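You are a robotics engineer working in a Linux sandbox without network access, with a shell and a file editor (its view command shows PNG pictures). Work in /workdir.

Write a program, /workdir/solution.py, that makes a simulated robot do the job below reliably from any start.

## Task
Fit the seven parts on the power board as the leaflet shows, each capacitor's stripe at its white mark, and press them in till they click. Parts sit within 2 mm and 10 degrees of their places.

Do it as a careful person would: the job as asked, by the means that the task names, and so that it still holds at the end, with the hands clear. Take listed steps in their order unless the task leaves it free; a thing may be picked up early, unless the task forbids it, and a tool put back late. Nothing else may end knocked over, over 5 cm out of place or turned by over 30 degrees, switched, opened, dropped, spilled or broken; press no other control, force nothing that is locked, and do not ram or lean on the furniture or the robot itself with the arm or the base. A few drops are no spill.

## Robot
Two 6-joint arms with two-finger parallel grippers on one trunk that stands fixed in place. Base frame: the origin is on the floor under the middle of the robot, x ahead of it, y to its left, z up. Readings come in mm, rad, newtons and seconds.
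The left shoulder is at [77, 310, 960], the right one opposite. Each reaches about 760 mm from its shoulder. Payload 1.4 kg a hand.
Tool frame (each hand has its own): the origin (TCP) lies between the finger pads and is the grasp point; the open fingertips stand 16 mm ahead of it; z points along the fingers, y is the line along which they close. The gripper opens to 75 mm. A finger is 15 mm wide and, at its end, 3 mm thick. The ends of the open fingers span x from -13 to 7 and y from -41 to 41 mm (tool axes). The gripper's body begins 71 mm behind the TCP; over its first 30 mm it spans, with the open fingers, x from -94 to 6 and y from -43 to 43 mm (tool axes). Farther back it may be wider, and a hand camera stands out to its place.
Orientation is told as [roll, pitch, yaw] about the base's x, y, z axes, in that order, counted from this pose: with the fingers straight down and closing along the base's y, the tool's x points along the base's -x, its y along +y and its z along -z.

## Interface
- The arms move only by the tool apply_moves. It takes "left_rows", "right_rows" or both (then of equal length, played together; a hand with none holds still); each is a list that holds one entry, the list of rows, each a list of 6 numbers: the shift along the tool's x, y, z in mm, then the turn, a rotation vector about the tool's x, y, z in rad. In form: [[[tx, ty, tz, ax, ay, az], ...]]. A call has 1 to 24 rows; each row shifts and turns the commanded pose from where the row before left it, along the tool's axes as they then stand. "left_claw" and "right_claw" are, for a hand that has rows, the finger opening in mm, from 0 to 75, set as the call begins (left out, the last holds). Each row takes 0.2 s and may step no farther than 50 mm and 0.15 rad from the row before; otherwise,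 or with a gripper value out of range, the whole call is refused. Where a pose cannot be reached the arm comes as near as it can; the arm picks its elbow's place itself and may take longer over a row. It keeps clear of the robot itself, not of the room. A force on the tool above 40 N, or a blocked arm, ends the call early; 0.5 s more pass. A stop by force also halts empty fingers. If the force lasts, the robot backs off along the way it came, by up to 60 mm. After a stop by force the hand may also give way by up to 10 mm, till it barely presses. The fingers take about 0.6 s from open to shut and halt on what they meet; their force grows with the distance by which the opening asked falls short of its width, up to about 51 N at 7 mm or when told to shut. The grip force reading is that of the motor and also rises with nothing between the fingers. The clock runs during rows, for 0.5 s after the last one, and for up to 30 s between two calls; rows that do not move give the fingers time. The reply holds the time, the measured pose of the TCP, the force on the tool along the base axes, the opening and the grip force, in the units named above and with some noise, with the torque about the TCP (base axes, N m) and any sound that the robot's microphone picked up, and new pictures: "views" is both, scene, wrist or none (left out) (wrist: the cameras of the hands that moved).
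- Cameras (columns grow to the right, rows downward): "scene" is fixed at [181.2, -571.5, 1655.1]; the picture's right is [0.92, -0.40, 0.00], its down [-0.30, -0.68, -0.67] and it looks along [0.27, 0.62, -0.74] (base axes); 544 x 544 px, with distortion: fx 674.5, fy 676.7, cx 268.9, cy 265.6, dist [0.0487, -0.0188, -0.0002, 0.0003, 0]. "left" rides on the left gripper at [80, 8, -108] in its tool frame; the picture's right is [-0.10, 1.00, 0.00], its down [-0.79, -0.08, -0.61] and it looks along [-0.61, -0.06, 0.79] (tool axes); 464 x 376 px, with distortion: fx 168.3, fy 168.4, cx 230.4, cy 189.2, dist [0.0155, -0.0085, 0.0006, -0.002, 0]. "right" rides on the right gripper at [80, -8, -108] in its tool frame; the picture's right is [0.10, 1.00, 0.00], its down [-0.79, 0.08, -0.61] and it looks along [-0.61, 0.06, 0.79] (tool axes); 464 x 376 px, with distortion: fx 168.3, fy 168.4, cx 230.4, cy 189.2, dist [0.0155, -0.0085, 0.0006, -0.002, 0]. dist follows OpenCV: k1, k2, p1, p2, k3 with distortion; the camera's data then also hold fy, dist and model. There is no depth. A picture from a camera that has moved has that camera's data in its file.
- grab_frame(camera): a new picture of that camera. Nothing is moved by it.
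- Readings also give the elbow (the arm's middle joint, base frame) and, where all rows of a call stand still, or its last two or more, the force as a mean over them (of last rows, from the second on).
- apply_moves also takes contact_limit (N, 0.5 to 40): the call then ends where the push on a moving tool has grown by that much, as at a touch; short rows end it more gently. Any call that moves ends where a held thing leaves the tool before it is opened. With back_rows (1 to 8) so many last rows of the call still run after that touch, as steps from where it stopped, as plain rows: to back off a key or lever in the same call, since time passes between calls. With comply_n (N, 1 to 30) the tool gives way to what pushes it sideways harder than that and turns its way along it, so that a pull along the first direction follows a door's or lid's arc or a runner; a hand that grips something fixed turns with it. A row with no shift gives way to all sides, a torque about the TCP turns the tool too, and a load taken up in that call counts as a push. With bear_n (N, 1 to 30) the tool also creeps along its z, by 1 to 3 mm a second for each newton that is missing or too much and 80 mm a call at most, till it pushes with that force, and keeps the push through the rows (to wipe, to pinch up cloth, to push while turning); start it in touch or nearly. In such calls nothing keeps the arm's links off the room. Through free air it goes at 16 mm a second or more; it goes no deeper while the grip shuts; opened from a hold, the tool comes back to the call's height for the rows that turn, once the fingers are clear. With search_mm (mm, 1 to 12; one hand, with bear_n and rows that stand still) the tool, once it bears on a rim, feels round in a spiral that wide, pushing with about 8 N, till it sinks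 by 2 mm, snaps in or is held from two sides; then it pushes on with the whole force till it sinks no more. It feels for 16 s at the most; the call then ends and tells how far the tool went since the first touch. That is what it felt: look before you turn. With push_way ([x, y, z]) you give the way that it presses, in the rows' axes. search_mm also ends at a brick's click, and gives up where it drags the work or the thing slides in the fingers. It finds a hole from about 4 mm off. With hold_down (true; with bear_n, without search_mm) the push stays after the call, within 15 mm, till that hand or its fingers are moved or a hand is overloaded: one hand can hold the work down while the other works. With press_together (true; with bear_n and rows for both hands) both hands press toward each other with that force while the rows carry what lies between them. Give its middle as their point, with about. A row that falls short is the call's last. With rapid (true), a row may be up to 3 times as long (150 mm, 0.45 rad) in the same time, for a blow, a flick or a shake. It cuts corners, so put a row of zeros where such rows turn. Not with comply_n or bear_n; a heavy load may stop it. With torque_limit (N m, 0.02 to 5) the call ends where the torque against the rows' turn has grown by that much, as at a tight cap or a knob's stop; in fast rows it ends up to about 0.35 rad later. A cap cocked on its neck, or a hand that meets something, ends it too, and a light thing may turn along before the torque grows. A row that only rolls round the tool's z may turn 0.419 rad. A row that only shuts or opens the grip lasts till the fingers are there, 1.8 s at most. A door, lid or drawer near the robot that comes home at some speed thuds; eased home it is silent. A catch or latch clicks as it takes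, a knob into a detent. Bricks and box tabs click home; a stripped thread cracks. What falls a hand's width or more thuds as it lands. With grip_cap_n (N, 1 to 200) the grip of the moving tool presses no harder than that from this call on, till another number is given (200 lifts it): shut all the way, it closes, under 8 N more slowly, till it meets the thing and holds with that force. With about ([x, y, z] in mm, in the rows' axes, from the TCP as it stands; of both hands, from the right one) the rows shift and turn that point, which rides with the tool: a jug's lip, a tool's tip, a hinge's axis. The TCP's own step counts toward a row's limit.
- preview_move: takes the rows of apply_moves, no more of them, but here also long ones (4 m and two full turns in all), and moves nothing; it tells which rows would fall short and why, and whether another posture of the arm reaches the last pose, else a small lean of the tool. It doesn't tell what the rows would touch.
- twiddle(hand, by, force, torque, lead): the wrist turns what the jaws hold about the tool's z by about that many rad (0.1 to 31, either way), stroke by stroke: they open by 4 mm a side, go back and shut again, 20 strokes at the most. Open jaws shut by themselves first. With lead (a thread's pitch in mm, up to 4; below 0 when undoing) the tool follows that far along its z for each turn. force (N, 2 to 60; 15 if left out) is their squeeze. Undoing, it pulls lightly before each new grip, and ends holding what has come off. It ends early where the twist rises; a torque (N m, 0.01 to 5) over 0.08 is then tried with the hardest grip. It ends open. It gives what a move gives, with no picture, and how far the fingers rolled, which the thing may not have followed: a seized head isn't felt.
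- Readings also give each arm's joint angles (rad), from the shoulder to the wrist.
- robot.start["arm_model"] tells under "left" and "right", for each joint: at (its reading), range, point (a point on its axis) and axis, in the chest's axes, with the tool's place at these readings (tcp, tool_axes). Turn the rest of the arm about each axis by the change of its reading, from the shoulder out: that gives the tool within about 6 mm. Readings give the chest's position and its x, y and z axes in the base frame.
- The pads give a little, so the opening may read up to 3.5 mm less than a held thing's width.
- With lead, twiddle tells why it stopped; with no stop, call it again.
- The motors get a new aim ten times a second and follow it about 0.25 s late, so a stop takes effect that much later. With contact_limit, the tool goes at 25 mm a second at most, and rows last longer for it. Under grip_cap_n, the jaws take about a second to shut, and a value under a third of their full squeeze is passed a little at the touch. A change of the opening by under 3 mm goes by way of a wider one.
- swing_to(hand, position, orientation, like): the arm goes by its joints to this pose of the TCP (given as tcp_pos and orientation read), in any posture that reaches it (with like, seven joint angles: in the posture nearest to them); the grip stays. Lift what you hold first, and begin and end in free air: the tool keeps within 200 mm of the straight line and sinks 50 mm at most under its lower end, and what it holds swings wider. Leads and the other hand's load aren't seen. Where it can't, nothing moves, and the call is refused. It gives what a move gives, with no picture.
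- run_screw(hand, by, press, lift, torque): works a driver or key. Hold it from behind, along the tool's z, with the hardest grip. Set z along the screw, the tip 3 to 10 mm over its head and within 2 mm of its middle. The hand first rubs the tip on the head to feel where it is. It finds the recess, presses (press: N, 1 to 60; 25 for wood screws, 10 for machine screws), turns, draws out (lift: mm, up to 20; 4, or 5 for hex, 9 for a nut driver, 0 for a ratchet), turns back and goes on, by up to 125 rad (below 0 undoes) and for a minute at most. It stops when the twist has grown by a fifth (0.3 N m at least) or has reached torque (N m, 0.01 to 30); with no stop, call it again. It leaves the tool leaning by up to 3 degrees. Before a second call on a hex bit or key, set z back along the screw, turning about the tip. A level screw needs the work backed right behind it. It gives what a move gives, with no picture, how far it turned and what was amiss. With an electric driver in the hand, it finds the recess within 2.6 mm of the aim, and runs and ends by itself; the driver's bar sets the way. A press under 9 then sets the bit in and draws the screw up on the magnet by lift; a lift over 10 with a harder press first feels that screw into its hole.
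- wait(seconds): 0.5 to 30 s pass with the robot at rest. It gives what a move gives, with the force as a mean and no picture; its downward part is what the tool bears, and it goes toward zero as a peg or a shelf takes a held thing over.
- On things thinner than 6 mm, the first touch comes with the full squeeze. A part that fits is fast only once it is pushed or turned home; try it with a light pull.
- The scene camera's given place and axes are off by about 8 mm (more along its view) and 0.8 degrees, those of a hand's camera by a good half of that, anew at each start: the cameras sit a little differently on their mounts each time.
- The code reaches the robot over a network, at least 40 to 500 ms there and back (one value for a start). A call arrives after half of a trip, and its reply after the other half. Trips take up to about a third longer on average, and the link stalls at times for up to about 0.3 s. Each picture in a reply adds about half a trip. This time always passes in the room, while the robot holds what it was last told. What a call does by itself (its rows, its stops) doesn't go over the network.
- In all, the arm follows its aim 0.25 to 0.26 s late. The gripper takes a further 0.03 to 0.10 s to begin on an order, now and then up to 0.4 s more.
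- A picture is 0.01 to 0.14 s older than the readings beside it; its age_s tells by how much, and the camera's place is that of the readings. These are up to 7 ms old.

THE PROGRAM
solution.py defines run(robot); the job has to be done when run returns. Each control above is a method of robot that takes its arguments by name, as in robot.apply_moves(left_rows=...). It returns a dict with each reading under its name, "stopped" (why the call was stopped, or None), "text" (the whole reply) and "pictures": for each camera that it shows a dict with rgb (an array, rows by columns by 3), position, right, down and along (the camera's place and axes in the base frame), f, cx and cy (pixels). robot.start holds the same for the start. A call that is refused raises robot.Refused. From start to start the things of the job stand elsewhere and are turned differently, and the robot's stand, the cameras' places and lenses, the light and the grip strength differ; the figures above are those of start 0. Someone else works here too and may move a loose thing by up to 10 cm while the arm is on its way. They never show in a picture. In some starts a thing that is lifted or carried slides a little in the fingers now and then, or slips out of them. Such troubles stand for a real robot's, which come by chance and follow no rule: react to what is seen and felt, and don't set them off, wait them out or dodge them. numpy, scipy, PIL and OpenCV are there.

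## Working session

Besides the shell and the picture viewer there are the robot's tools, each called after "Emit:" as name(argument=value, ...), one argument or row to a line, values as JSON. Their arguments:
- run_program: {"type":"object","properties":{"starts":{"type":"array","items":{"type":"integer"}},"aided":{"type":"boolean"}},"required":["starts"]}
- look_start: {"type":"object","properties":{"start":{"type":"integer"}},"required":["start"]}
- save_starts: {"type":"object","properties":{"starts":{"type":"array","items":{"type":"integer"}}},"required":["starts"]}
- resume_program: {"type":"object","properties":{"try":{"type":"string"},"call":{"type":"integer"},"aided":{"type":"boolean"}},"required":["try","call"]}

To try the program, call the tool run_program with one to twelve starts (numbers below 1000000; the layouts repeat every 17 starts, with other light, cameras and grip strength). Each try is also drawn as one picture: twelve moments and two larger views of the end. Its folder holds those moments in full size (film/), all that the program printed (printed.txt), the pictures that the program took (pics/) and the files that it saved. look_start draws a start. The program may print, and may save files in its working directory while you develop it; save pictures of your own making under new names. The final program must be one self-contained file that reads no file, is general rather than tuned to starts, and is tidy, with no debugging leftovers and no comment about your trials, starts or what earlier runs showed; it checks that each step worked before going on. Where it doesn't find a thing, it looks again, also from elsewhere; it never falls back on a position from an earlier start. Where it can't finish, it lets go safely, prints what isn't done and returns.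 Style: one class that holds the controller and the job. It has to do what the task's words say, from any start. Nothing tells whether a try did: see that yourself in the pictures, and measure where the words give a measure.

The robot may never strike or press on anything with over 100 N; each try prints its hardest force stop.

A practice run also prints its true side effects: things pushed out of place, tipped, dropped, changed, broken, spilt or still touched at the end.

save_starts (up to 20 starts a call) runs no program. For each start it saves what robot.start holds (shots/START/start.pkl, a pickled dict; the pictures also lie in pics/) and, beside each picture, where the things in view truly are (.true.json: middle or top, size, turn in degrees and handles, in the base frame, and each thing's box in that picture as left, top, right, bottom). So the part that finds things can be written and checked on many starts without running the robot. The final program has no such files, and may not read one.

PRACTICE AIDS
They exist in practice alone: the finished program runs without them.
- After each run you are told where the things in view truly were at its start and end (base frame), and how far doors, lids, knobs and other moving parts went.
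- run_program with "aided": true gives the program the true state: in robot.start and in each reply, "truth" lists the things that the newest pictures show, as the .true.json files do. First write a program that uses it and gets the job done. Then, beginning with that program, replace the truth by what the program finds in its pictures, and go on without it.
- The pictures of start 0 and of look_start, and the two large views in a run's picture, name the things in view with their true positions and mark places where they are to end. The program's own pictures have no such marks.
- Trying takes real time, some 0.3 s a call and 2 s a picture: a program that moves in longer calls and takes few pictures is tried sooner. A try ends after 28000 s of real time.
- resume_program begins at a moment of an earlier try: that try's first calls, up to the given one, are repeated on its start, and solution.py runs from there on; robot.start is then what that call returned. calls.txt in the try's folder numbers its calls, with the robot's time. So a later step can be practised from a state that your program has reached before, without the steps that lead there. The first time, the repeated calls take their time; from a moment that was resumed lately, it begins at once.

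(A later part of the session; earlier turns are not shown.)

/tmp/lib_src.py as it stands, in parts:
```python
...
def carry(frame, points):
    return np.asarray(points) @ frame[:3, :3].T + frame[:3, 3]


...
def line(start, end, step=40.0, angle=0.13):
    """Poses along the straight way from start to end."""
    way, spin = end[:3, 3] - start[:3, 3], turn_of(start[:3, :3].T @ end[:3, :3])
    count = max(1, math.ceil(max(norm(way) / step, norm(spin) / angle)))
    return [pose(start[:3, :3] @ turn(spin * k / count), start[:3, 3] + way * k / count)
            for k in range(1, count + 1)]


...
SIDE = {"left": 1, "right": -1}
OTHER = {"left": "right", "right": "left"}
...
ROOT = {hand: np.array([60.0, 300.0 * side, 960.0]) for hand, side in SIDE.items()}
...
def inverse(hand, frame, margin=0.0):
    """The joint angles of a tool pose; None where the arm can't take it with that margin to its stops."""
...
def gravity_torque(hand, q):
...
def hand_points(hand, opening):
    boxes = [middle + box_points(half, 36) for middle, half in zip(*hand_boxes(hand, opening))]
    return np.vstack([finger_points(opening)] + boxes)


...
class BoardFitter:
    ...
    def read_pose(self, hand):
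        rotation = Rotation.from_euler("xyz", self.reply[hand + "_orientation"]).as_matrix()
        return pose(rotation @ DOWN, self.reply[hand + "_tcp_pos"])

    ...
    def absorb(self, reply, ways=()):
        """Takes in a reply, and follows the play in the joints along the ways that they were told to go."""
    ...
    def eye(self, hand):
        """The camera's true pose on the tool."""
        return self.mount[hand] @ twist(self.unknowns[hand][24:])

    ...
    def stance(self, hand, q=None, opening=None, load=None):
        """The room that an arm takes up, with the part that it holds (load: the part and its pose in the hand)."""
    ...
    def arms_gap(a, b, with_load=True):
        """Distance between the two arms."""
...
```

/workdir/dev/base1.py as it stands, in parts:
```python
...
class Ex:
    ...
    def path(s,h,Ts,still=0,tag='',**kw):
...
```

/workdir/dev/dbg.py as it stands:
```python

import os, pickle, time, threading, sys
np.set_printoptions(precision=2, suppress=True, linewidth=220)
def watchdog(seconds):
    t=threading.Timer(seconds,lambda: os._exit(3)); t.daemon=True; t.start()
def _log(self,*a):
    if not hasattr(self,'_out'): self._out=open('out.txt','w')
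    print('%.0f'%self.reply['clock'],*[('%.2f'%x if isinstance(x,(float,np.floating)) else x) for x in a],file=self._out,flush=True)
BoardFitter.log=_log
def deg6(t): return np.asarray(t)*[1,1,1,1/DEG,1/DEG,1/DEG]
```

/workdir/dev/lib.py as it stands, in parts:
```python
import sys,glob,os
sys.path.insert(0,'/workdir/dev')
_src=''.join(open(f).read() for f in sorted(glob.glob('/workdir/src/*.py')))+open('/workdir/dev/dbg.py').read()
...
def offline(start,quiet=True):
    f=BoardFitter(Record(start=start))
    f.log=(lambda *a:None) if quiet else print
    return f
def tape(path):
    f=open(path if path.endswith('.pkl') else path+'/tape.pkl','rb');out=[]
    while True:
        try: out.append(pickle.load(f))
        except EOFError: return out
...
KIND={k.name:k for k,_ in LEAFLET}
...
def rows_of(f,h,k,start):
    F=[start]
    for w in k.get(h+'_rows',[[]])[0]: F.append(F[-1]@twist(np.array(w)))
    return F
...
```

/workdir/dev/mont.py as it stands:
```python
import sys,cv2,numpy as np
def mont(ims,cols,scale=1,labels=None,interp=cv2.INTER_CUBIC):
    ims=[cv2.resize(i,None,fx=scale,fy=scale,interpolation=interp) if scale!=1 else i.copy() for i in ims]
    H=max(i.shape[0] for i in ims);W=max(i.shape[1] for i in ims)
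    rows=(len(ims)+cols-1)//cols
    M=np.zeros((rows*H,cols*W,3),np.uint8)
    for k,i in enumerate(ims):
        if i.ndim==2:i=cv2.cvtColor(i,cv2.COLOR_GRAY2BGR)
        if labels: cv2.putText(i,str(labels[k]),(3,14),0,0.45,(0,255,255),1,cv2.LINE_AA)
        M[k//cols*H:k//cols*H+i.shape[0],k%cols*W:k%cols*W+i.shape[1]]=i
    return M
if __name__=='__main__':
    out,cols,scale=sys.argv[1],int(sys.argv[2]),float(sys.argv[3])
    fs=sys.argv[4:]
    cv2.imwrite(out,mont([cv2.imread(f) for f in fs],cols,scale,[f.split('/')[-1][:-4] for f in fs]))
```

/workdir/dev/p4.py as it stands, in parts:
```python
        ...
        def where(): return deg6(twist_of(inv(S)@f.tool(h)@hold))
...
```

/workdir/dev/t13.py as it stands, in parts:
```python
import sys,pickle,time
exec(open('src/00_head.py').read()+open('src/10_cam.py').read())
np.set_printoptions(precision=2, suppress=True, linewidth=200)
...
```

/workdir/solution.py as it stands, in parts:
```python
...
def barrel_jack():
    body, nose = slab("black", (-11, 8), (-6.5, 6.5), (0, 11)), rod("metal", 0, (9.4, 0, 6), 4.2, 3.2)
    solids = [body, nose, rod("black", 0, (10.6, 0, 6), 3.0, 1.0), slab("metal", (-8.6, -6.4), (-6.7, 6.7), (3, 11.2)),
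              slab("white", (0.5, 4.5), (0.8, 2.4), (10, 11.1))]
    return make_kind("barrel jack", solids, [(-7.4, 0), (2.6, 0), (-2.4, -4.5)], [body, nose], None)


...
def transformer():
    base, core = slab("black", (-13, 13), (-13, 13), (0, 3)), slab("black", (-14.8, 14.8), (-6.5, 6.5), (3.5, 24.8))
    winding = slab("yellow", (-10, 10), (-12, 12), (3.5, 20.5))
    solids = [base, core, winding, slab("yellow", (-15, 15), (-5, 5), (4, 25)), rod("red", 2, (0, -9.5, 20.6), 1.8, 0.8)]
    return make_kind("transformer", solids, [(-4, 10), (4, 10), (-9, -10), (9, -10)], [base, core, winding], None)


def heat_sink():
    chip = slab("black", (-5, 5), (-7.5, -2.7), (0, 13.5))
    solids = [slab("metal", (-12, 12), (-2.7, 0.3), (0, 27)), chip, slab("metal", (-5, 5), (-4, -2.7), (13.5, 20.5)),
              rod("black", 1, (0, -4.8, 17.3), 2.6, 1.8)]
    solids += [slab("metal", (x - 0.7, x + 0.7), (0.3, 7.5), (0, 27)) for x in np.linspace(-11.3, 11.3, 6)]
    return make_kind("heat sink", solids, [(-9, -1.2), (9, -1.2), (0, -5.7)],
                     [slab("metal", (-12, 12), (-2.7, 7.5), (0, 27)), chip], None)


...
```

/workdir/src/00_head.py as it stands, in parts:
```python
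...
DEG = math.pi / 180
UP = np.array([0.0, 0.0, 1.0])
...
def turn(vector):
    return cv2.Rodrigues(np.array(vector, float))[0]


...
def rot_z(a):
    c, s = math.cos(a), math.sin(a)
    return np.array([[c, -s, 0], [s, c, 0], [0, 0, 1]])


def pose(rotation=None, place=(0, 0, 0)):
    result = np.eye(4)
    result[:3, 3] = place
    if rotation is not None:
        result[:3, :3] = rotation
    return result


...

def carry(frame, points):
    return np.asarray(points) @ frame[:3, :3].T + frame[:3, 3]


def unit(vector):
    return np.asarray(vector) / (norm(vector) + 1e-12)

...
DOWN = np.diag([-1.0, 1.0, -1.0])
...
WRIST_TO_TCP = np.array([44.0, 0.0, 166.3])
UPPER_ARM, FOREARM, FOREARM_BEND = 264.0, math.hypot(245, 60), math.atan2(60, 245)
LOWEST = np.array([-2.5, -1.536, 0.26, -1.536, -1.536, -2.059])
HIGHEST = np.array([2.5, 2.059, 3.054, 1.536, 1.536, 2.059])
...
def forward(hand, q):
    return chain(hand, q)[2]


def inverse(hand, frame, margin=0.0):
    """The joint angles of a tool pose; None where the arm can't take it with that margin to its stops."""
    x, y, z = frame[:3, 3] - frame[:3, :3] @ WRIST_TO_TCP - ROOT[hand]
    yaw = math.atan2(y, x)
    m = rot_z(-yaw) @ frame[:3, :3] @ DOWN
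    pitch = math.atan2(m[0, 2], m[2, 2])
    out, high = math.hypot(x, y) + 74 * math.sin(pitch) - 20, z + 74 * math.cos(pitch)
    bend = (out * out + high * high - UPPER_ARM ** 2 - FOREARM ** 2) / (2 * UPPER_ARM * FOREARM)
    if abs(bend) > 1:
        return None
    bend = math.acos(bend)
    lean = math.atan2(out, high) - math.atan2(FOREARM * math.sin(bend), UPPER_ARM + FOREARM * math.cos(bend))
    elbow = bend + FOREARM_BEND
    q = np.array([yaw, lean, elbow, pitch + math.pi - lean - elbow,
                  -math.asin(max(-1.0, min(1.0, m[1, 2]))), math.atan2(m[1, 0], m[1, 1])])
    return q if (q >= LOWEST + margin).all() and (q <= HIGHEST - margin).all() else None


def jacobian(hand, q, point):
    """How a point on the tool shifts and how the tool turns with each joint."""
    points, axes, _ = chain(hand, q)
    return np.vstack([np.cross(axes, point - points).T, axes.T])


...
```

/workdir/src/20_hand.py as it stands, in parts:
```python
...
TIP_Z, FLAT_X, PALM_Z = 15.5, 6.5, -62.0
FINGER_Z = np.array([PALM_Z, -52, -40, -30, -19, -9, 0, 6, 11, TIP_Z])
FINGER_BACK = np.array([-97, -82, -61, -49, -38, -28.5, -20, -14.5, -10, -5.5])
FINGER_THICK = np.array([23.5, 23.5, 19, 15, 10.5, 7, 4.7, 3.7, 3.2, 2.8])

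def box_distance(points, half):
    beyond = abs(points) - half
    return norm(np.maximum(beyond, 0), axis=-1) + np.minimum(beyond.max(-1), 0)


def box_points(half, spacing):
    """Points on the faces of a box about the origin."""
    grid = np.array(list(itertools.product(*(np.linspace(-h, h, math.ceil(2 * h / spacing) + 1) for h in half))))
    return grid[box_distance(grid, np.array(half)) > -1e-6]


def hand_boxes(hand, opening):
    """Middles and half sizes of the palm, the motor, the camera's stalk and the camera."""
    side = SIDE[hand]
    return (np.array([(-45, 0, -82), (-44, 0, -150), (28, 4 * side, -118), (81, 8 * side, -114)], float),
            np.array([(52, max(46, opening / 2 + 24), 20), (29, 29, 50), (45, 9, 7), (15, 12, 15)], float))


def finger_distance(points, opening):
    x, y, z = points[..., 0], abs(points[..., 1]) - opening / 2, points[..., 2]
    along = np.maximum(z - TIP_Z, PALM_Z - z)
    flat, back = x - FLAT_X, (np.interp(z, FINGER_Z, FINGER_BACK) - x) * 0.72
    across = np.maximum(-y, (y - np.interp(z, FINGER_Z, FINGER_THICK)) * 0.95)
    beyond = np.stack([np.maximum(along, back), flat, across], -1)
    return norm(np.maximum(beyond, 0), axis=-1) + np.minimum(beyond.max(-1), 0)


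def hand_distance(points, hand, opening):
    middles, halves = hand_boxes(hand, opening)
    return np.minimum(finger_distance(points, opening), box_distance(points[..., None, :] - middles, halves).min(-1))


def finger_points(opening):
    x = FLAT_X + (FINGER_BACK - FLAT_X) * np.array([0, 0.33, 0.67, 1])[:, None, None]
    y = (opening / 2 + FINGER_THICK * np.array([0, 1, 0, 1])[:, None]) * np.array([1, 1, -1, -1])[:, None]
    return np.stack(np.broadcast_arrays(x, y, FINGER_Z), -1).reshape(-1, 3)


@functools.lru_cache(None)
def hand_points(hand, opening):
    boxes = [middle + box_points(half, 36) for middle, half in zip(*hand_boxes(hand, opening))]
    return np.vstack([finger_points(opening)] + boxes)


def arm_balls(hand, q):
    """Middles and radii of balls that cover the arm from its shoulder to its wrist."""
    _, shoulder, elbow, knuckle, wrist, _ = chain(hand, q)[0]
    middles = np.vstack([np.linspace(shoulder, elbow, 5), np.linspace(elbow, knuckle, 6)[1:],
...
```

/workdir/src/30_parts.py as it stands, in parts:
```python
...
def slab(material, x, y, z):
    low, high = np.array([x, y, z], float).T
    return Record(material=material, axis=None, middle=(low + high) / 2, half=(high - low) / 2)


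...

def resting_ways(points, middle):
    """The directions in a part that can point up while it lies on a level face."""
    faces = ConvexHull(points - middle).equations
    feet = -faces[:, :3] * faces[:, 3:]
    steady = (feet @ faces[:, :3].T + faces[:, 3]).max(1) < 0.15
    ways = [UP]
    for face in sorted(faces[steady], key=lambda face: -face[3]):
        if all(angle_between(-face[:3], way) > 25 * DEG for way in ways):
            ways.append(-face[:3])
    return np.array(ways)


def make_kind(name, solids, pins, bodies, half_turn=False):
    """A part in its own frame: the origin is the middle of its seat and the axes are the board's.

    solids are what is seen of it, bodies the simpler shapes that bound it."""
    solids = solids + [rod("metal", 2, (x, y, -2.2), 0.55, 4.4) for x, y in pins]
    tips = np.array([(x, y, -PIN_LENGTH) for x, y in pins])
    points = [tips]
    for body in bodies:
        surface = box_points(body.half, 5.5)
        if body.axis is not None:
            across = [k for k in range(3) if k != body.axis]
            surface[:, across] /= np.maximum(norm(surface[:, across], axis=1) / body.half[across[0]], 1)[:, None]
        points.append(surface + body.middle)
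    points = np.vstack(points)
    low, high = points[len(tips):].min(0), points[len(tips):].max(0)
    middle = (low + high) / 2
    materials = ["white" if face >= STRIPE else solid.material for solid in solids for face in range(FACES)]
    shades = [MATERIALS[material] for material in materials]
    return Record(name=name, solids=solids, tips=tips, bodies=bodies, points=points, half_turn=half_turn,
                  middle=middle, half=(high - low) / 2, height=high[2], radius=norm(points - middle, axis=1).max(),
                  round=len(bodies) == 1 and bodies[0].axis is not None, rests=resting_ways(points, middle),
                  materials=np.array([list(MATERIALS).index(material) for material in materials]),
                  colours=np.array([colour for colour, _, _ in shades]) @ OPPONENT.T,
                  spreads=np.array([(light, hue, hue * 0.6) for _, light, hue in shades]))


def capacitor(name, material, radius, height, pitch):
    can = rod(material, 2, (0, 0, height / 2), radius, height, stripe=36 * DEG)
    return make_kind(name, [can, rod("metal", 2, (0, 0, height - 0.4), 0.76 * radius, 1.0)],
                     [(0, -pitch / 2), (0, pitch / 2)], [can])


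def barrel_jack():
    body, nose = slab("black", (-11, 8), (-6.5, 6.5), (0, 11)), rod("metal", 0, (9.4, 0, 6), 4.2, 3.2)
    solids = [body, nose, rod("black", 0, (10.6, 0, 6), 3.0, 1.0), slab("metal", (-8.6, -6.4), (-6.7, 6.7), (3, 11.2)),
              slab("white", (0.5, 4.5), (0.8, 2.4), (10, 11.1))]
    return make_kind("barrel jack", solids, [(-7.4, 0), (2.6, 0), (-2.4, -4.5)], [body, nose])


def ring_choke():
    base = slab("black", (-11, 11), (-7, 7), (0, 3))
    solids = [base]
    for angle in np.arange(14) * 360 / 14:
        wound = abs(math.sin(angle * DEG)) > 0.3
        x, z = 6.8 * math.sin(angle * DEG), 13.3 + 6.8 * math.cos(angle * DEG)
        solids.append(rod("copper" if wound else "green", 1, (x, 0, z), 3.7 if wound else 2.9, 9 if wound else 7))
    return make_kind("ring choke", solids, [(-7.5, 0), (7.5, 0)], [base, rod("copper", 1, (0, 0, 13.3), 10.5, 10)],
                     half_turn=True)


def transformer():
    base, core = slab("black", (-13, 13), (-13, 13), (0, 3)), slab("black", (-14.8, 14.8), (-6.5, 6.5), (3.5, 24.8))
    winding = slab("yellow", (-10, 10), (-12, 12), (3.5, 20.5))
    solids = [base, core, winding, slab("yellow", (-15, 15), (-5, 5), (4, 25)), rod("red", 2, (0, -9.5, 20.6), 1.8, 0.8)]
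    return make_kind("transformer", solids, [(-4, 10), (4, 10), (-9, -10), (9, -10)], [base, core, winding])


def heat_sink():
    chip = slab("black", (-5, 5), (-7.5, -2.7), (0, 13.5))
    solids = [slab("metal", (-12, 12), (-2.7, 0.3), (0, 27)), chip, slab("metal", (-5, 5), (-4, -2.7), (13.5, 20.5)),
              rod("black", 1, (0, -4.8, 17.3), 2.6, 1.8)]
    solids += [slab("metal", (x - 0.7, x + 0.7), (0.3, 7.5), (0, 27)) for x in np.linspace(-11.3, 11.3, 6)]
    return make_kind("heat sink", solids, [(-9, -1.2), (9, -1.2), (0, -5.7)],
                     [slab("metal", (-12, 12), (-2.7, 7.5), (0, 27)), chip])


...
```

```bash
cd /workdir; cat > /tmp/q.py <<'E'
import sys; sys.path.insert(0,'/workdir/dev')
from lib import *
import collections,re
C=collections.Counter()
for r in sorted(glob.glob('/workdir/runs/0*')):
    if not os.path.exists(r+'/tape.pkl'): continue
    for n,name,k,tag,rep in tape(r):
        for l in rep.get('text','').split('\n'):
            if not l.startswith(('left_','right_','chest','clock')): C[re.sub(r'-?\d+\.?\d*','#',l)[:330]]+=1
for l,c in C.most_common(30): print(c,l)
E
OMP_NUM_THREADS=1 timeout 300 python3 /tmp/q.py
```

```text
748 right joints allow a turn about the tool's z of: [#, #]
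680 left joints allow a turn about the tool's z of: [#, #]
26 left hand out of reach, approached as far as the arm can: row # (row #: joint # at its end (# is at the shoulder); short by # mm and # rad)
15 stops so far: #
5 left hand out of reach, approached as far as the arm can: row # (row #: the arm would meet the robot's body; short by # mm and # rad)
3 the left forearm leant on something, up to # N
1 stopped in row # (left hand): the held thing left the tool; the commanded pose is now the measured one
1 left hand out of reach, approached as far as the arm can: row # (row #: the arm would meet the other arm; short by # mm and # rad)
1 left hand out of reach, approached as far as the arm can: row # (row #: joint #, # at its end (# is at the shoulder); short by # mm and # rad)
1 stopped in row # (left hand): the arm was blocked (forearm on something outside); the commanded pose is now the measured one
```

```bash
cd /workdir; cut -c1-220 runs/008_start67/out.txt | grep -E "gap(24|16|32)"; ls runs/008_start67/pics; python3 - <<'E'
import sys; sys.path.insert(0,'/workdir/dev')
from lib import *
T=tape('/workdir/runs/009_start8'); print(T[30][4]['text']); print([k for k in T[30][4]])
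E
```

```text
gap32 left t 16.2 cmd [380.  16. 939.] err [-0.8  2.1 -8.7] [ 0.4   0.59 -0.21] F [-0.3, 0.2, -0.9] w 14.3 0.0  
gap32 right t 17.1 cmd [380. -16. 921.] err [-2.4 -2.8 -2.5] [-0.54  0.07 -0.03] F [-0.2, 0.3, -0.3] w 14.2 0.0  
gap24 left t 18.1 cmd [380.  12. 939.] err [-1.3  2.8 -8.1] [ 0.32  0.5  -0.16] F [-0.3, 0.9, -1.6] w 14.3 0.1  
gap24 right t 19.1 cmd [380. -12. 921.] err [-2.6 -3.3 -3.8] [-0.67  0.22  0.07] F [-1.7, -0.5, 0.1] w 14.2 0.0  
gap16 left t 20.1 cmd [380.   8. 939.] err [-1.7  2.5 -6.1] [ 0.33  0.31 -0.06] F [0.0, 1.3, -1.1] w 14.3 0.1  
gap16 right t 21.1 cmd [380.  -8. 921.] err [-3.4 -3.5 -3. ] [-0.68  0.19  0.02] F [-1.0, 0.0, 0.8] w 14.2 0.1  
gap32 left t 34.6 cmd [380.  16. 930.] err [-2.2  2.8 -0.5] [ 0.32  0.19 -0.3 ] F [-0.1, 0.8, 0.4] w 30.2 0.1  
gap32 right t 35.5 cmd [380. -16. 930.] err [-2.6 -3.8 -3.1] [-0.38  0.2   0.04] F [-0.5, -0.4, 0.1] w 30.3 0.1  
gap24 left t 36.5 cmd [380.  12. 930.] err [-2.9  2.5 -0.5] [ 0.28  0.18 -0.34] F [-1.0, 0.4, 1.6] w 30.2 0.0  
gap24 right t 37.5 cmd [380. -12. 930.] err [-1.6 -4.2 -2.9] [-0.4   0.08  0.11] F [-0.5, -0.6, 0.3] w 30.3 0.0  
gap16 left t 38.5 cmd [380.   8. 930.] err [-2.2  2.2 -0.7] [ 0.34  0.08 -0.36] F [-1.0, 1.6, 0.8] w 30.2 0.0  
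gap16 right t 39.5 cmd [380.  -8. 930.] err [-2.8 -3.8 -3.7] [-0.45  0.24  0.12] F [-0.4, -1.4, -0.3] w 30.3 0.0  
000_left.json
000_left.png
000_right.json
000_right.png
000_scene.json
000_scene.png
017_right.json
017_right.png
017_scene.json
017_scene.png
036_right.json
036_right.png
036_scene.json
036_scene.png
clock: 90.7
left_tcp_pos: [349.1, 43.1, 956.1]
left_orientation: [-0.005, -0.519, -0.868]
left_ft_force: [0.4, -0.3, 0.3]
left_moment: [0.01, 0.03, 0.07]
left_grip_width: 29.0
left_gripper_force: 58.5
left_joint angles: [0.707, 0.141, 0.0, 1.808, 0.681, 1.487, -0.14]
left_elbow: [105.4, 263.6, 1222.1]
right_tcp_pos: [434.0, 53.2, 958.0]
right_orientation: [1.618, 0.019, -0.501]
right_ft_force: [-1.4, -0.6, 0.5]
right_moment: [0.01, -0.03, 0.02]
right_grip_width: 74.8
right_gripper_force: 0.0
right_joint angles: [0.511, 0.677, 0.0, 2.199, -1.361, 1.014, 1.62]
right_elbow: [223.0, -209.2, 1163.0]
right joints allow a turn about the tool's z of: [0.349, -3.665]
chest position: [-0.1, 0.0, 960.1]
chest axes: [[1.0, 0.0, 0.0], [0.0, 1.0, 0.0], [0.0, 0.0, 1.0]]
['stopped', 'text', 'clock', 'left_tcp_pos', 'left_orientation', 'left_ft_force', 'left_moment', 'left_grip_width', 'left_gripper_force', 'left_joint angles', 'left_elbow', 'right_tcp_pos', 'right_orientation', 'right_ft_force', 'right_moment', 'right_grip_width', 'right_gripper_force', 'right_joint angles', 'right_elbow', "right joints allow a turn about the tool's z of", 'chest position', 'chest axes', 'truth', 'pictures']
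```

```bash
cd /workdir; cat > dev/t30.py <<'E'
from lib import *
R=[]
for run in sorted(glob.glob('/workdir/runs/009*')+glob.glob('/workdir/runs/01[01]*')):
    if run.endswith(('114','116','109')): continue
    T=tape(run);f=offline(T[0][4]);rid=len({r[0] for r in R})
    for n,name,k,tag,r in T[1:]:
        if name!='apply_moves': continue
        F={h:rows_of(f,h,k,f.command[h]) for h in SIDE if h+'_rows' in k};q0=dict(f.joints)
        f.absorb(r)
        if 'out of reach' in r['text'] or r['stopped']: break
        for h in F:
            f.command[h]=F[h][-1];Q=[inverse(h,x,-.1) for x in F[h]]
            if any(q is None for q in Q) or tag in('insert','press','grip','lift'): continue
            Q=np.array(Q);mv=np.flatnonzero(abs(np.diff(Q,axis=0)).max(1)>1e-6)
            if not len(mv) or mv[-1]==len(Q)-2: continue
            R.append((rid,h,Q[-1]-f.joints[h],f.joints[h]-q0[h],Q[mv[-1]+1]-Q[mv[-1]],gravity_torque(h,f.joints[h]),f.joints[h],Q[mv[-1]+1]-Q[max(mv[-1]-2,0)]))
pickle.dump(R,open('/tmp/lag.pkl','wb'));print(len(R))
lag,moved,last,g,q,l3=(np.array([r[i] for r in R]) for i in range(2,8))
W,H=520,330;ims=[]
for j in range(6):
    im=np.full((H,W,3),255,np.uint8);cv2.line(im,(0,H//2),(W,H//2),(0,0,0));cv2.line(im,(W//2,0),(W//2,H),(0,0,0))
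    for y in(-20,-10,10,20): cv2.line(im,(0,H//2-y*6),(W,H//2-y*6),(200,200,200))
    gg=(abs(g[:,j])-abs(g[:,j]).min())/(np.ptp(abs(g[:,j]))+1e-9)
    for a,b,c in zip(last[:,j],lag[:,j],gg): cv2.circle(im,(int(W/2+np.sign(a)*abs(a)**.5*650),int(H/2-b*6000)),2,(int(255-255*c),0,int(255*c)),-1)
    ims.append(im)
cv2.imwrite('/tmp/a.png',mont(ims,3,1,[f'J{j+1}' for j in range(6)]))
E
cd dev; OMP_NUM_THREADS=1 timeout 500 python3 t30.py
```

```text
706
```

View /tmp/a.png

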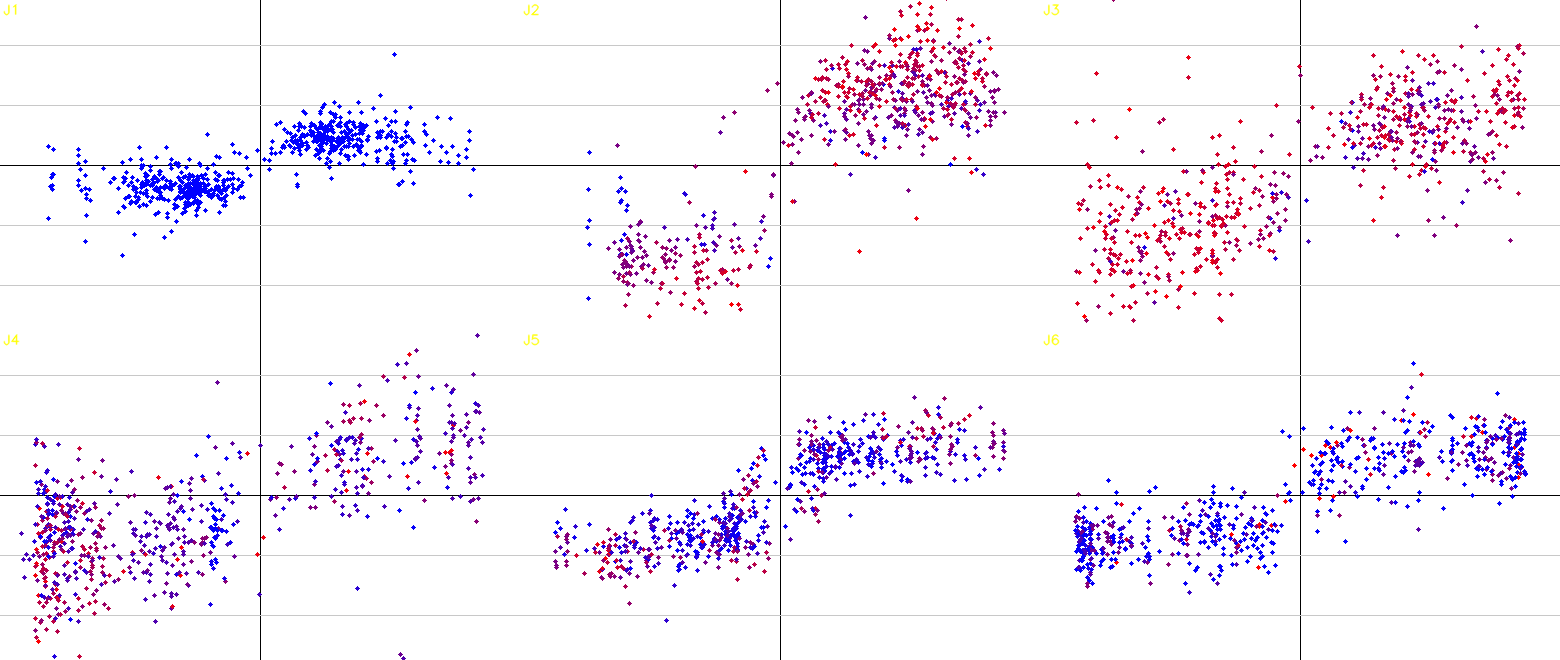

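```bash
cd /workdir/dev; cat > t31.py <<'E'
from lib import *
R=pickle.load(open('/tmp/lag.pkl','rb'))
lag,moved,last,g,q,l3=(np.array([r[i] for r in R]) for i in range(2,8));grp=np.array([r[0]*2+(r[1]=='left') for r in R])
for j in range(6):
    ok=(abs(l3[:,j])>.03)&(abs(moved[:,j])>.02)&(np.sign(l3[:,j])==np.sign(last[:,j]));s=np.sign(last[:,j]);y=lag[:,j]*1e3
    X=np.c_[s,s*abs(g[:,j]),g[:,j],np.ones(len(s)),last[:,j]];c=np.linalg.lstsq(X[ok],y[ok],rcond=None)[0];res=y-X@c
    r2=res.copy()
    for k in set(grp):
        m=ok&(grp==k)
        if m.sum()>3: r2[m]-=np.c_[s[m],np.ones(m.sum())]@np.linalg.lstsq(np.c_[s[m],np.ones(m.sum())],res[m],rcond=None)[0]
    W=np.arange(2,700,.25);P=np.zeros(len(W));P2=P.copy()
    for k in set(grp):
        m=ok&(grp==k)
        if m.sum()>3: E=np.exp(1j*W[:,None]*q[m,j]);P+=abs(E@r2[m])**2;P2+=abs(E@(r2[m]*s[m]))**2
    P/=(r2[ok]**2).sum();P2/=(r2[ok]**2).sum();E=abs(np.exp(1j*W[:,None]*q[ok,j])@res[ok])**2/(res[ok]**2).sum()
    print(j+1,ok.sum(),c,'sd %.1f %.1f'%(res[ok].std(),r2[ok].std()),'peak',W[P.argmax()],'%.1f'%P.max(),'signed',W[P2.argmax()],'%.1f'%P2.max(),'coh',W[E.argmax()],'%.1f'%E.max())
E
OMP_NUM_THREADS=1 timeout 500 python3 t31.py
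```

```text
1 427 [  4.78  -0.     0.     0.19 -24.43] sd 2.7 2.3 peak 242.0 1.5 signed 185.75 1.4 coh 542.0 6.8
2 571 [ 3.33  1.22 -0.27  0.28 18.58] sd 5.1 4.7 peak 267.75 1.6 signed 503.5 1.4 coh 273.5 11.3
3 584 [ 5.18  0.51  0.4  -3.8  38.52] sd 8.9 8.0 peak 251.5 1.6 signed 166.75 1.5 coh 211.5 6.6
4 588 [ 5.93  3.39 -2.25  1.27  3.61] sd 7.0 6.2 peak 116.5 1.4 signed 134.5 1.4 coh 206.5 10.0
5 420 [ 6.55  8.2  -4.98 -0.3   3.73] sd 2.8 2.4 peak 578.5 1.6 signed 596.25 1.5 coh 157.5 6.6
6 525 [  6.26  21.01 -17.59  -0.1   11.32] sd 3.4 3.0 peak 193.5 1.5 signed 292.75 1.8 coh 229.0 8.2
```

```bash
cd /workdir/dev; cat > t32.py <<'E'
from lib import *
import re
ok=[]
for run in sorted(glob.glob('/workdir/runs/009*')+glob.glob('/workdir/runs/01[01]*')):
    T=tape(run);f=offline(T[0][4]);bad=0
    for n,name,k,tag,r in T[1:]:
        if name!='apply_moves': continue
        F={h:rows_of(f,h,k,f.command[h]) for h in SIDE if h+'_rows' in k}
        f.absorb(r)
        def st(h,x):
            P=carry(x,hand_points(h,75));q=inverse(h,x,-.2);d=norm((P-ROOT[h])[:,:2],axis=1);i=d.argmin()
            return np.r_[P[:,0].min(),d.min(),P[i,2],q if q is not None else np.zeros(6)]
        if 'out of reach' in r['text']:
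            l=[l for l in r['text'].split('\n') if 'out of reach' in l][0];h=l.split()[0]
            print(run[-8:],n,l[55:],'\n   read',st(h,f.read_pose(h)),'cmd',st(h,F[h][-1]),'gap %.0f'%f.arms_gap(f.stance(h),f.stance(OTHER[h])));break
        for h in F:
            f.command[h]=F[h][-1];ok+=[st(h,x) for x in F[h][1:]]
ok=np.array(ok);print(ok[ok[:,1].argsort()[:60:6]]);print(ok[:,3:].min(0),ok[:,3:].max(0))
E
OMP_NUM_THREADS=1 timeout 500 python3 t32.py
```

```text
start109 25 n: row 19 (row 19: the arm would meet the robot's body; short by 13.0 mm and 0.0 rad) 
   read [138.79 111.74 874.55  -0.5   -0.34   2.79   0.08   0.52   0.56] cmd [138.3  108.53 859.94  -0.48  -0.28   2.83  -0.02   0.51   0.54] gap 435
start114 6 n: row 8 (row 8: the arm would meet the other arm; short by 7.0 mm and 0.052 rad) 
   read [205.66 378.37 900.27  -1.15   0.85   1.22   0.74   0.83   0.48] cmd [228.05 411.35 879.14  -1.1    1.13   0.76   1.17   0.92   0.78] gap 51
start116 28 n: row 12 (row 12: the arm would meet the robot's body; short by 3.0 mm and 0.07 rad) 
   read [113.77  66.11 947.45  -0.23  -0.19   2.49   0.81   0.28   0.43] cmd [152.63  98.38 929.24  -0.18  -0.15   2.45   0.99  -0.17  -0.93] gap 463
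[[ 125.84   74.3   985.02   -0.29   -0.15    2.43    0.78   -0.08    0.17]
 [ 136.26   77.61  974.86   -0.29   -0.18    2.45    0.72   -0.2    -0.14]
 [ 140.08   80.12 1060.09    0.     -0.33    2.16    1.05    0.     -0.01]
 [ 140.08   80.12 1060.09   -0.     -0.33    2.16    1.05   -0.      0.01]
 [ 140.08   80.12 1060.09   -0.     -0.33    2.16    1.05   -0.      0.01]
 [ 140.07   80.13 1060.12    0.     -0.33    2.16    1.05   -0.     -0.01]
 [ 140.07   80.13 1060.12   -0.     -0.33    2.16    1.05    0.01    0.01]
 [ 140.07   80.13 1060.12    0.     -0.33    2.16    1.05   -0.     -0.01]
 [ 140.07   80.13 1060.12   -0.     -0.33    2.16    1.05    0.01    0.01]
 [ 140.07   80.13 1060.12    0.     -0.33    2.16    1.05   -0.01   -0.01]]
[-1.22 -0.59  0.31 -1.54 -1.32 -2.04] [1.07 1.33 2.94 1.53 1.47 2.04]
```

```bash
cd /workdir; python3 - <<'E'
import re
s=open('src/00_head.py').read()
old=s[s.index('def inverse(hand, frame'):s.index('def jacobian(')]
new='''def solve(hand, frames):
    """The joint angles of a tool pose, or of a stack of them, whatever the joints' stops; nan if it is too far."""
    m = np.moveaxis(frames[..., :3, :3] @ DOWN, (-2, -1), (0, 1))
    x, y, z = np.moveaxis(frames[..., :3, 3] - frames[..., :3, :3] @ WRIST_TO_TCP - ROOT[hand], -1, 0)
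    yaw = np.arctan2(y, x)
    ahead, aside = np.cos(yaw) * m[0] + np.sin(yaw) * m[1], np.cos(yaw) * m[1] - np.sin(yaw) * m[0]
    pitch = np.arctan2(ahead[2], m[2, 2])
    out, high = np.hypot(x, y) + 74 * np.sin(pitch) - 20, z + 74 * np.cos(pitch)
    bend = (out * out + high * high - UPPER_ARM ** 2 - FOREARM ** 2) / (2 * UPPER_ARM * FOREARM)
    bend = np.arccos(np.where(abs(bend) > 1, np.nan, bend))
    lean = np.arctan2(out, high) - np.arctan2(FOREARM * np.sin(bend), UPPER_ARM + FOREARM * np.cos(bend))
    elbow = bend + FOREARM_BEND
    return np.stack([yaw, lean, elbow, pitch + math.pi - lean - elbow,
                     -np.arctan2(aside[2], np.hypot(aside[0], aside[1])), np.arctan2(aside[0], aside[1])], -1)


def leeway(q):
    """How far the joints are from the nearest stop."""
    return np.nan_to_num(np.minimum(q - LOWEST, HIGHEST - q).min(-1), nan=-1.0)


def inverse(hand, frame, margin=0.0):
    """The joint angles of a tool pose; None where the arm can't take it with that margin to its stops."""
    q = solve(hand, frame)
    return q if leeway(q) >= margin else None


'''
s=s.replace(old,new)
s=s.replace('''def carry(frame, points):
    return np.asarray(points) @ frame[:3, :3].T + frame[:3, 3]
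''','''def carry(frame, points):
    """Points, given in a frame or in each of a stack of frames, in the outer frame."""
    if frame.ndim > 2:
        return points @ frame[:, :3, :3].swapaxes(1, 2) + frame[:, None, :3, 3]
    return np.asarray(points) @ frame[:3, :3].T + frame[:3, 3]
''')
open('src/00_head.py','w').write(s)

s=open('src/30_parts.py').read()
s=s.replace('def make_kind(name, solids, pins, bodies, half_turn=False):','def make_kind(name, solids, pins, bodies, pinches, half_turn=False):')
s=s.replace('solids are what is seen of it, bodies the simpler shapes that bound it."""','solids are what is seen of it, bodies the simpler shapes that bound it, pinches where it can be gripped."""')
s=s.replace('''bodies=bodies, points=points, half_turn=half_turn,''','''bodies=bodies, points=points, half_turn=half_turn,
                  pinches=pinches,''')
s=s.replace('''def resting_ways(''','''def pinch(axis, faces, *patches):
    """Two faces across an axis, and the ranges along the other two axes where fingers find a hold on them."""
    spots = np.array([spot for patch in patches
                      for spot in itertools.product(*(np.arange(low + 0.5, high) for low, high in patch))])
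    return Record(way=np.eye(3)[axis], width=faces[1] - faces[0], spots=np.insert(spots, axis, np.mean(faces), 1))


def resting_ways(''')
s=s.replace('''[(0, -pitch / 2), (0, pitch / 2)], [can])''','''[(0, -pitch / 2), (0, pitch / 2)], [can], [pinch(0, (-radius, radius), ((-2, 2), (0, height)))])''')
s=s.replace('''(-2.4, -4.5)], [body, nose])''','''(-2.4, -4.5)], [body, nose],
                     [pinch(0, (-11, 11), ((-3, 3), (2, 10))), pinch(1, (-6.5, 6.5), ((-11, 8), (0, 11)))])''')
s=s.replace('''10.5, 10)],
                     half_turn=True)''','''10.5, 10)],
                     [pinch(0, (-10.7, 10.7), ((-5, 5), (11.3, 15.3)), ((-7, 7), (0, 3))),
                      pinch(1, (-5, 5), ((-7, 7), (6, 21)))], half_turn=True)''')
s=s.replace('''(9, -10)], [base, core, winding])''','''(9, -10)], [base, core, winding],
                     [pinch(0, (-15, 15), ((-6, 6), (4, 25))), pinch(1, (-12, 12), ((-10, 10), (4, 20)))])''')
s=s.replace('''(0, 27)), chip])''','''(0, 27)), chip],
                     [pinch(0, (-12, 12), ((-2.7, 7.3), (0, 27))), pinch(1, (-7.5, 7.5), ((-5, 5), (0, 13)))])''')
s=s.replace('slab("white", (0.5, 4.5), (0.8, 2.4), (10, 11.1))','slab("white", (0.5, 4.5), (-2.6, -1.0), (10, 11.1))')
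open('src/30_parts.py','w').write(s)

s=open('src/20_hand.py').read()
s=s.replace('''def finger_distance(points, opening):
    x, y, z = points[..., 0], abs(points[..., 1]) - opening / 2, points[..., 2]
    along = np.maximum(z - TIP_Z, PALM_Z - z)
    flat, back = x - FLAT_X, (np.interp(z, FINGER_Z, FINGER_BACK) - x) * 0.72
    across = np.maximum(-y, (y - np.interp(z, FINGER_Z, FINGER_THICK)) * 0.95)
    beyond = np.stack([np.maximum(along, back), flat, across], -1)
    return norm(np.maximum(beyond, 0), axis=-1) + np.minimum(beyond.max(-1), 0)


def hand_distance(points, hand, opening):
    middles, halves = hand_boxes(hand, opening)
    return np.minimum(finger_distance(points, opening), box_distance(points[..., None, :] - middles, halves).min(-1))
''','''def off_pad(x, z):
    """How far a point lies outside the outline of the fingers, seen along the line that they close on."""
    along = np.maximum(np.maximum(z - TIP_Z, PALM_Z - z), (np.interp(z, FINGER_Z, FINGER_BACK) - x) * 0.72)
    return outside(along, x - FLAT_X)


def finger_distance(points, opening):
    x, y, z = points[..., 0], abs(points[..., 1]) - opening / 2, points[..., 2]
    return outside(off_pad(x, z), np.maximum(-y, (y - np.interp(z, FINGER_Z, FINGER_THICK)) * 0.95))


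def body_distance(points, hand, opening):
    return np.min([box_distance(points - middle, half) for middle, half in zip(*hand_boxes(hand, opening))], 0)


def hand_distance(points, hand, opening):
    return np.minimum(finger_distance(points, opening), body_distance(points, hand, opening))
''')
s=s.replace('''def box_distance(points, half):
    beyond = abs(points) - half
    return norm(np.maximum(beyond, 0), axis=-1) + np.minimum(beyond.max(-1), 0)
''','''def outside(*beyond):
    """The distance from a shape, given how far a point lies beyond its bounds in ways square to each other."""
    farthest = functools.reduce(np.maximum, beyond)
    return np.where(farthest > 0, np.sqrt(sum(np.maximum(part, 0) ** 2 for part in beyond)), farthest)


def box_distance(points, half):
    return outside(*(abs(points[..., k]) - half[k] for k in range(len(half))))
''')
s=s.replace('''@functools.lru_cache(None)
def hand_points(hand, opening):
    boxes = [middle + box_points(half, 36) for middle, half in zip(*hand_boxes(hand, opening))]
    return np.vstack([finger_points(opening)] + boxes)
''','''@functools.lru_cache(None)
def body_points(hand, opening):
    return np.vstack([middle + box_points(half, 36) for middle, half in zip(*hand_boxes(hand, opening))])


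@functools.lru_cache(None)
def hand_points(hand, opening):
    return np.vstack([finger_points(opening), body_points(hand, opening)])
''')
open('src/20_hand.py','w').write(s)
E
cat > src/35_grasp.py <<'E'
# ---------------------------------------------------------------- grasps

GRASP = np.dtype([("tool", float, (4, 4)), ("width", float), ("area", float), ("centre", float, 3)])
APPROACH_ROOM, RELEASE_ROOM = 14.0, 8.0
BODY_MARGIN = 7.0


def grasps_of(kind):
    """The ways to grip a part: the tool's pose in its frame, the opening, the area held and that area's centre."""
    found = []
    for hold, side, angle in itertools.product(kind.pinches, (1, -1), range(0, 360, 15)):
        across, along = side * hold.way, turn(hold.way * angle * DEG) @ UP
        axes, middle = np.c_[np.cross(across, along), across, along], hold.spots.mean(0)
        spots, points = (hold.spots - middle) @ axes, (kind.points - middle) @ axes
        wider = points[abs(points[:, 1]) > hold.width / 2 + 0.7]
        x, z = (grid.reshape(-1, 1) for grid in np.meshgrid(np.arange(-15, 18.1, 3) - 0.5, np.arange(-27, 3.1, 2)))
        held = np.clip((-off_pad(spots[:, 0] - x, spots[:, 2] - z) - 0.3) / 2.5, 0, 1)
        free = (off_pad(wider[:, 0] - x, wider[:, 2] - z) > 1.5).all(1)
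        for k in np.flatnonzero(free & (held.sum(1) > 0.17 * min(len(spots), 200)) & (held.sum(1) > 14)):
            found.append((pose(axes, middle + axes @ (x[k, 0], 0, z[k, 0])), hold.width, held[k].sum(),
                          held[k] @ hold.spots / held[k].sum()))
    return np.array(found, GRASP)


def spun(grasps, angles):
    """The grasps, turned about the part's own axis by each of the angles."""
    result = np.tile(grasps, (len(angles), 1))
    for row, angle in zip(result, angles):
        row["tool"], row["centre"] = pose(rot_z(angle)) @ row["tool"], row["centre"] @ rot_z(angle).T
    return result.ravel()


def hands_gap(hand, tools, openings, other, other_opening):
    """Distance of a hand, in a stack of poses that are given in the other's tool frame, from that other hand."""
    gaps = np.full(len(tools), np.inf)
    for opening in np.unique(openings):
        some = openings == opening
        for frames, one, two in ((tools[some], (hand, opening), (other, other_opening)),
                                 (inv(tools[some]), (other, other_opening), (hand, opening))):
            fingers, body = carry(frames, finger_points(one[1])), carry(frames, body_points(*one))
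            gaps[some] = np.min([gaps[some], finger_distance(fingers, two[1]).min(1),
                                 body_distance(np.hstack([fingers, body]), *two).min(1) - 2 * BODY_MARGIN], 0)
    return gaps


E
cd dev; cat > /tmp/q.py <<'E'
import sys; sys.path.insert(0,'/workdir/dev')
from lib import *
for k in KIND.values():
    t=time.time();g=grasps_of(k);print(k.name,len(g),np.unique(g['width'],return_counts=True),np.percentile(g['area'],[0,50,100]),'%.2f'%(time.time()-t))
q=np.array([.3,.2,1.7,.5,.4,-.6]);T=forward('left',q);t=time.time()
for i in range(1000): r=inverse('left',T)
print(r,time.time()-t)
E
OMP_NUM_THREADS=1 timeout 100 python3 /tmp/q.py
```

```text
barrel jack 7316 (array([13., 22.]), array([4312, 3004])) [ 14.12  52.98 209.  ] 0.62
ring choke 5411 (array([10. , 21.4]), array([ 955, 4456])) [ 14.13  42.63 202.31] 0.54
small capacitor 4156 (array([13.]), array([4156])) [14.37 48.69 84.  ] 0.27
transformer 5674 (array([24., 30.]), array([1010, 4664])) [ 34.16 117.01 267.49] 0.60
heat sink 8844 (array([15., 24.]), array([3848, 4996])) [ 22.16 103.41 270.  ] 0.71
large capacitor 4680 (array([22.]), array([4680])) [ 21.08  59.82 124.  ] 0.31
[ 0.3  0.2  1.7  0.5  0.4 -0.6] 0.12403631210327148
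```

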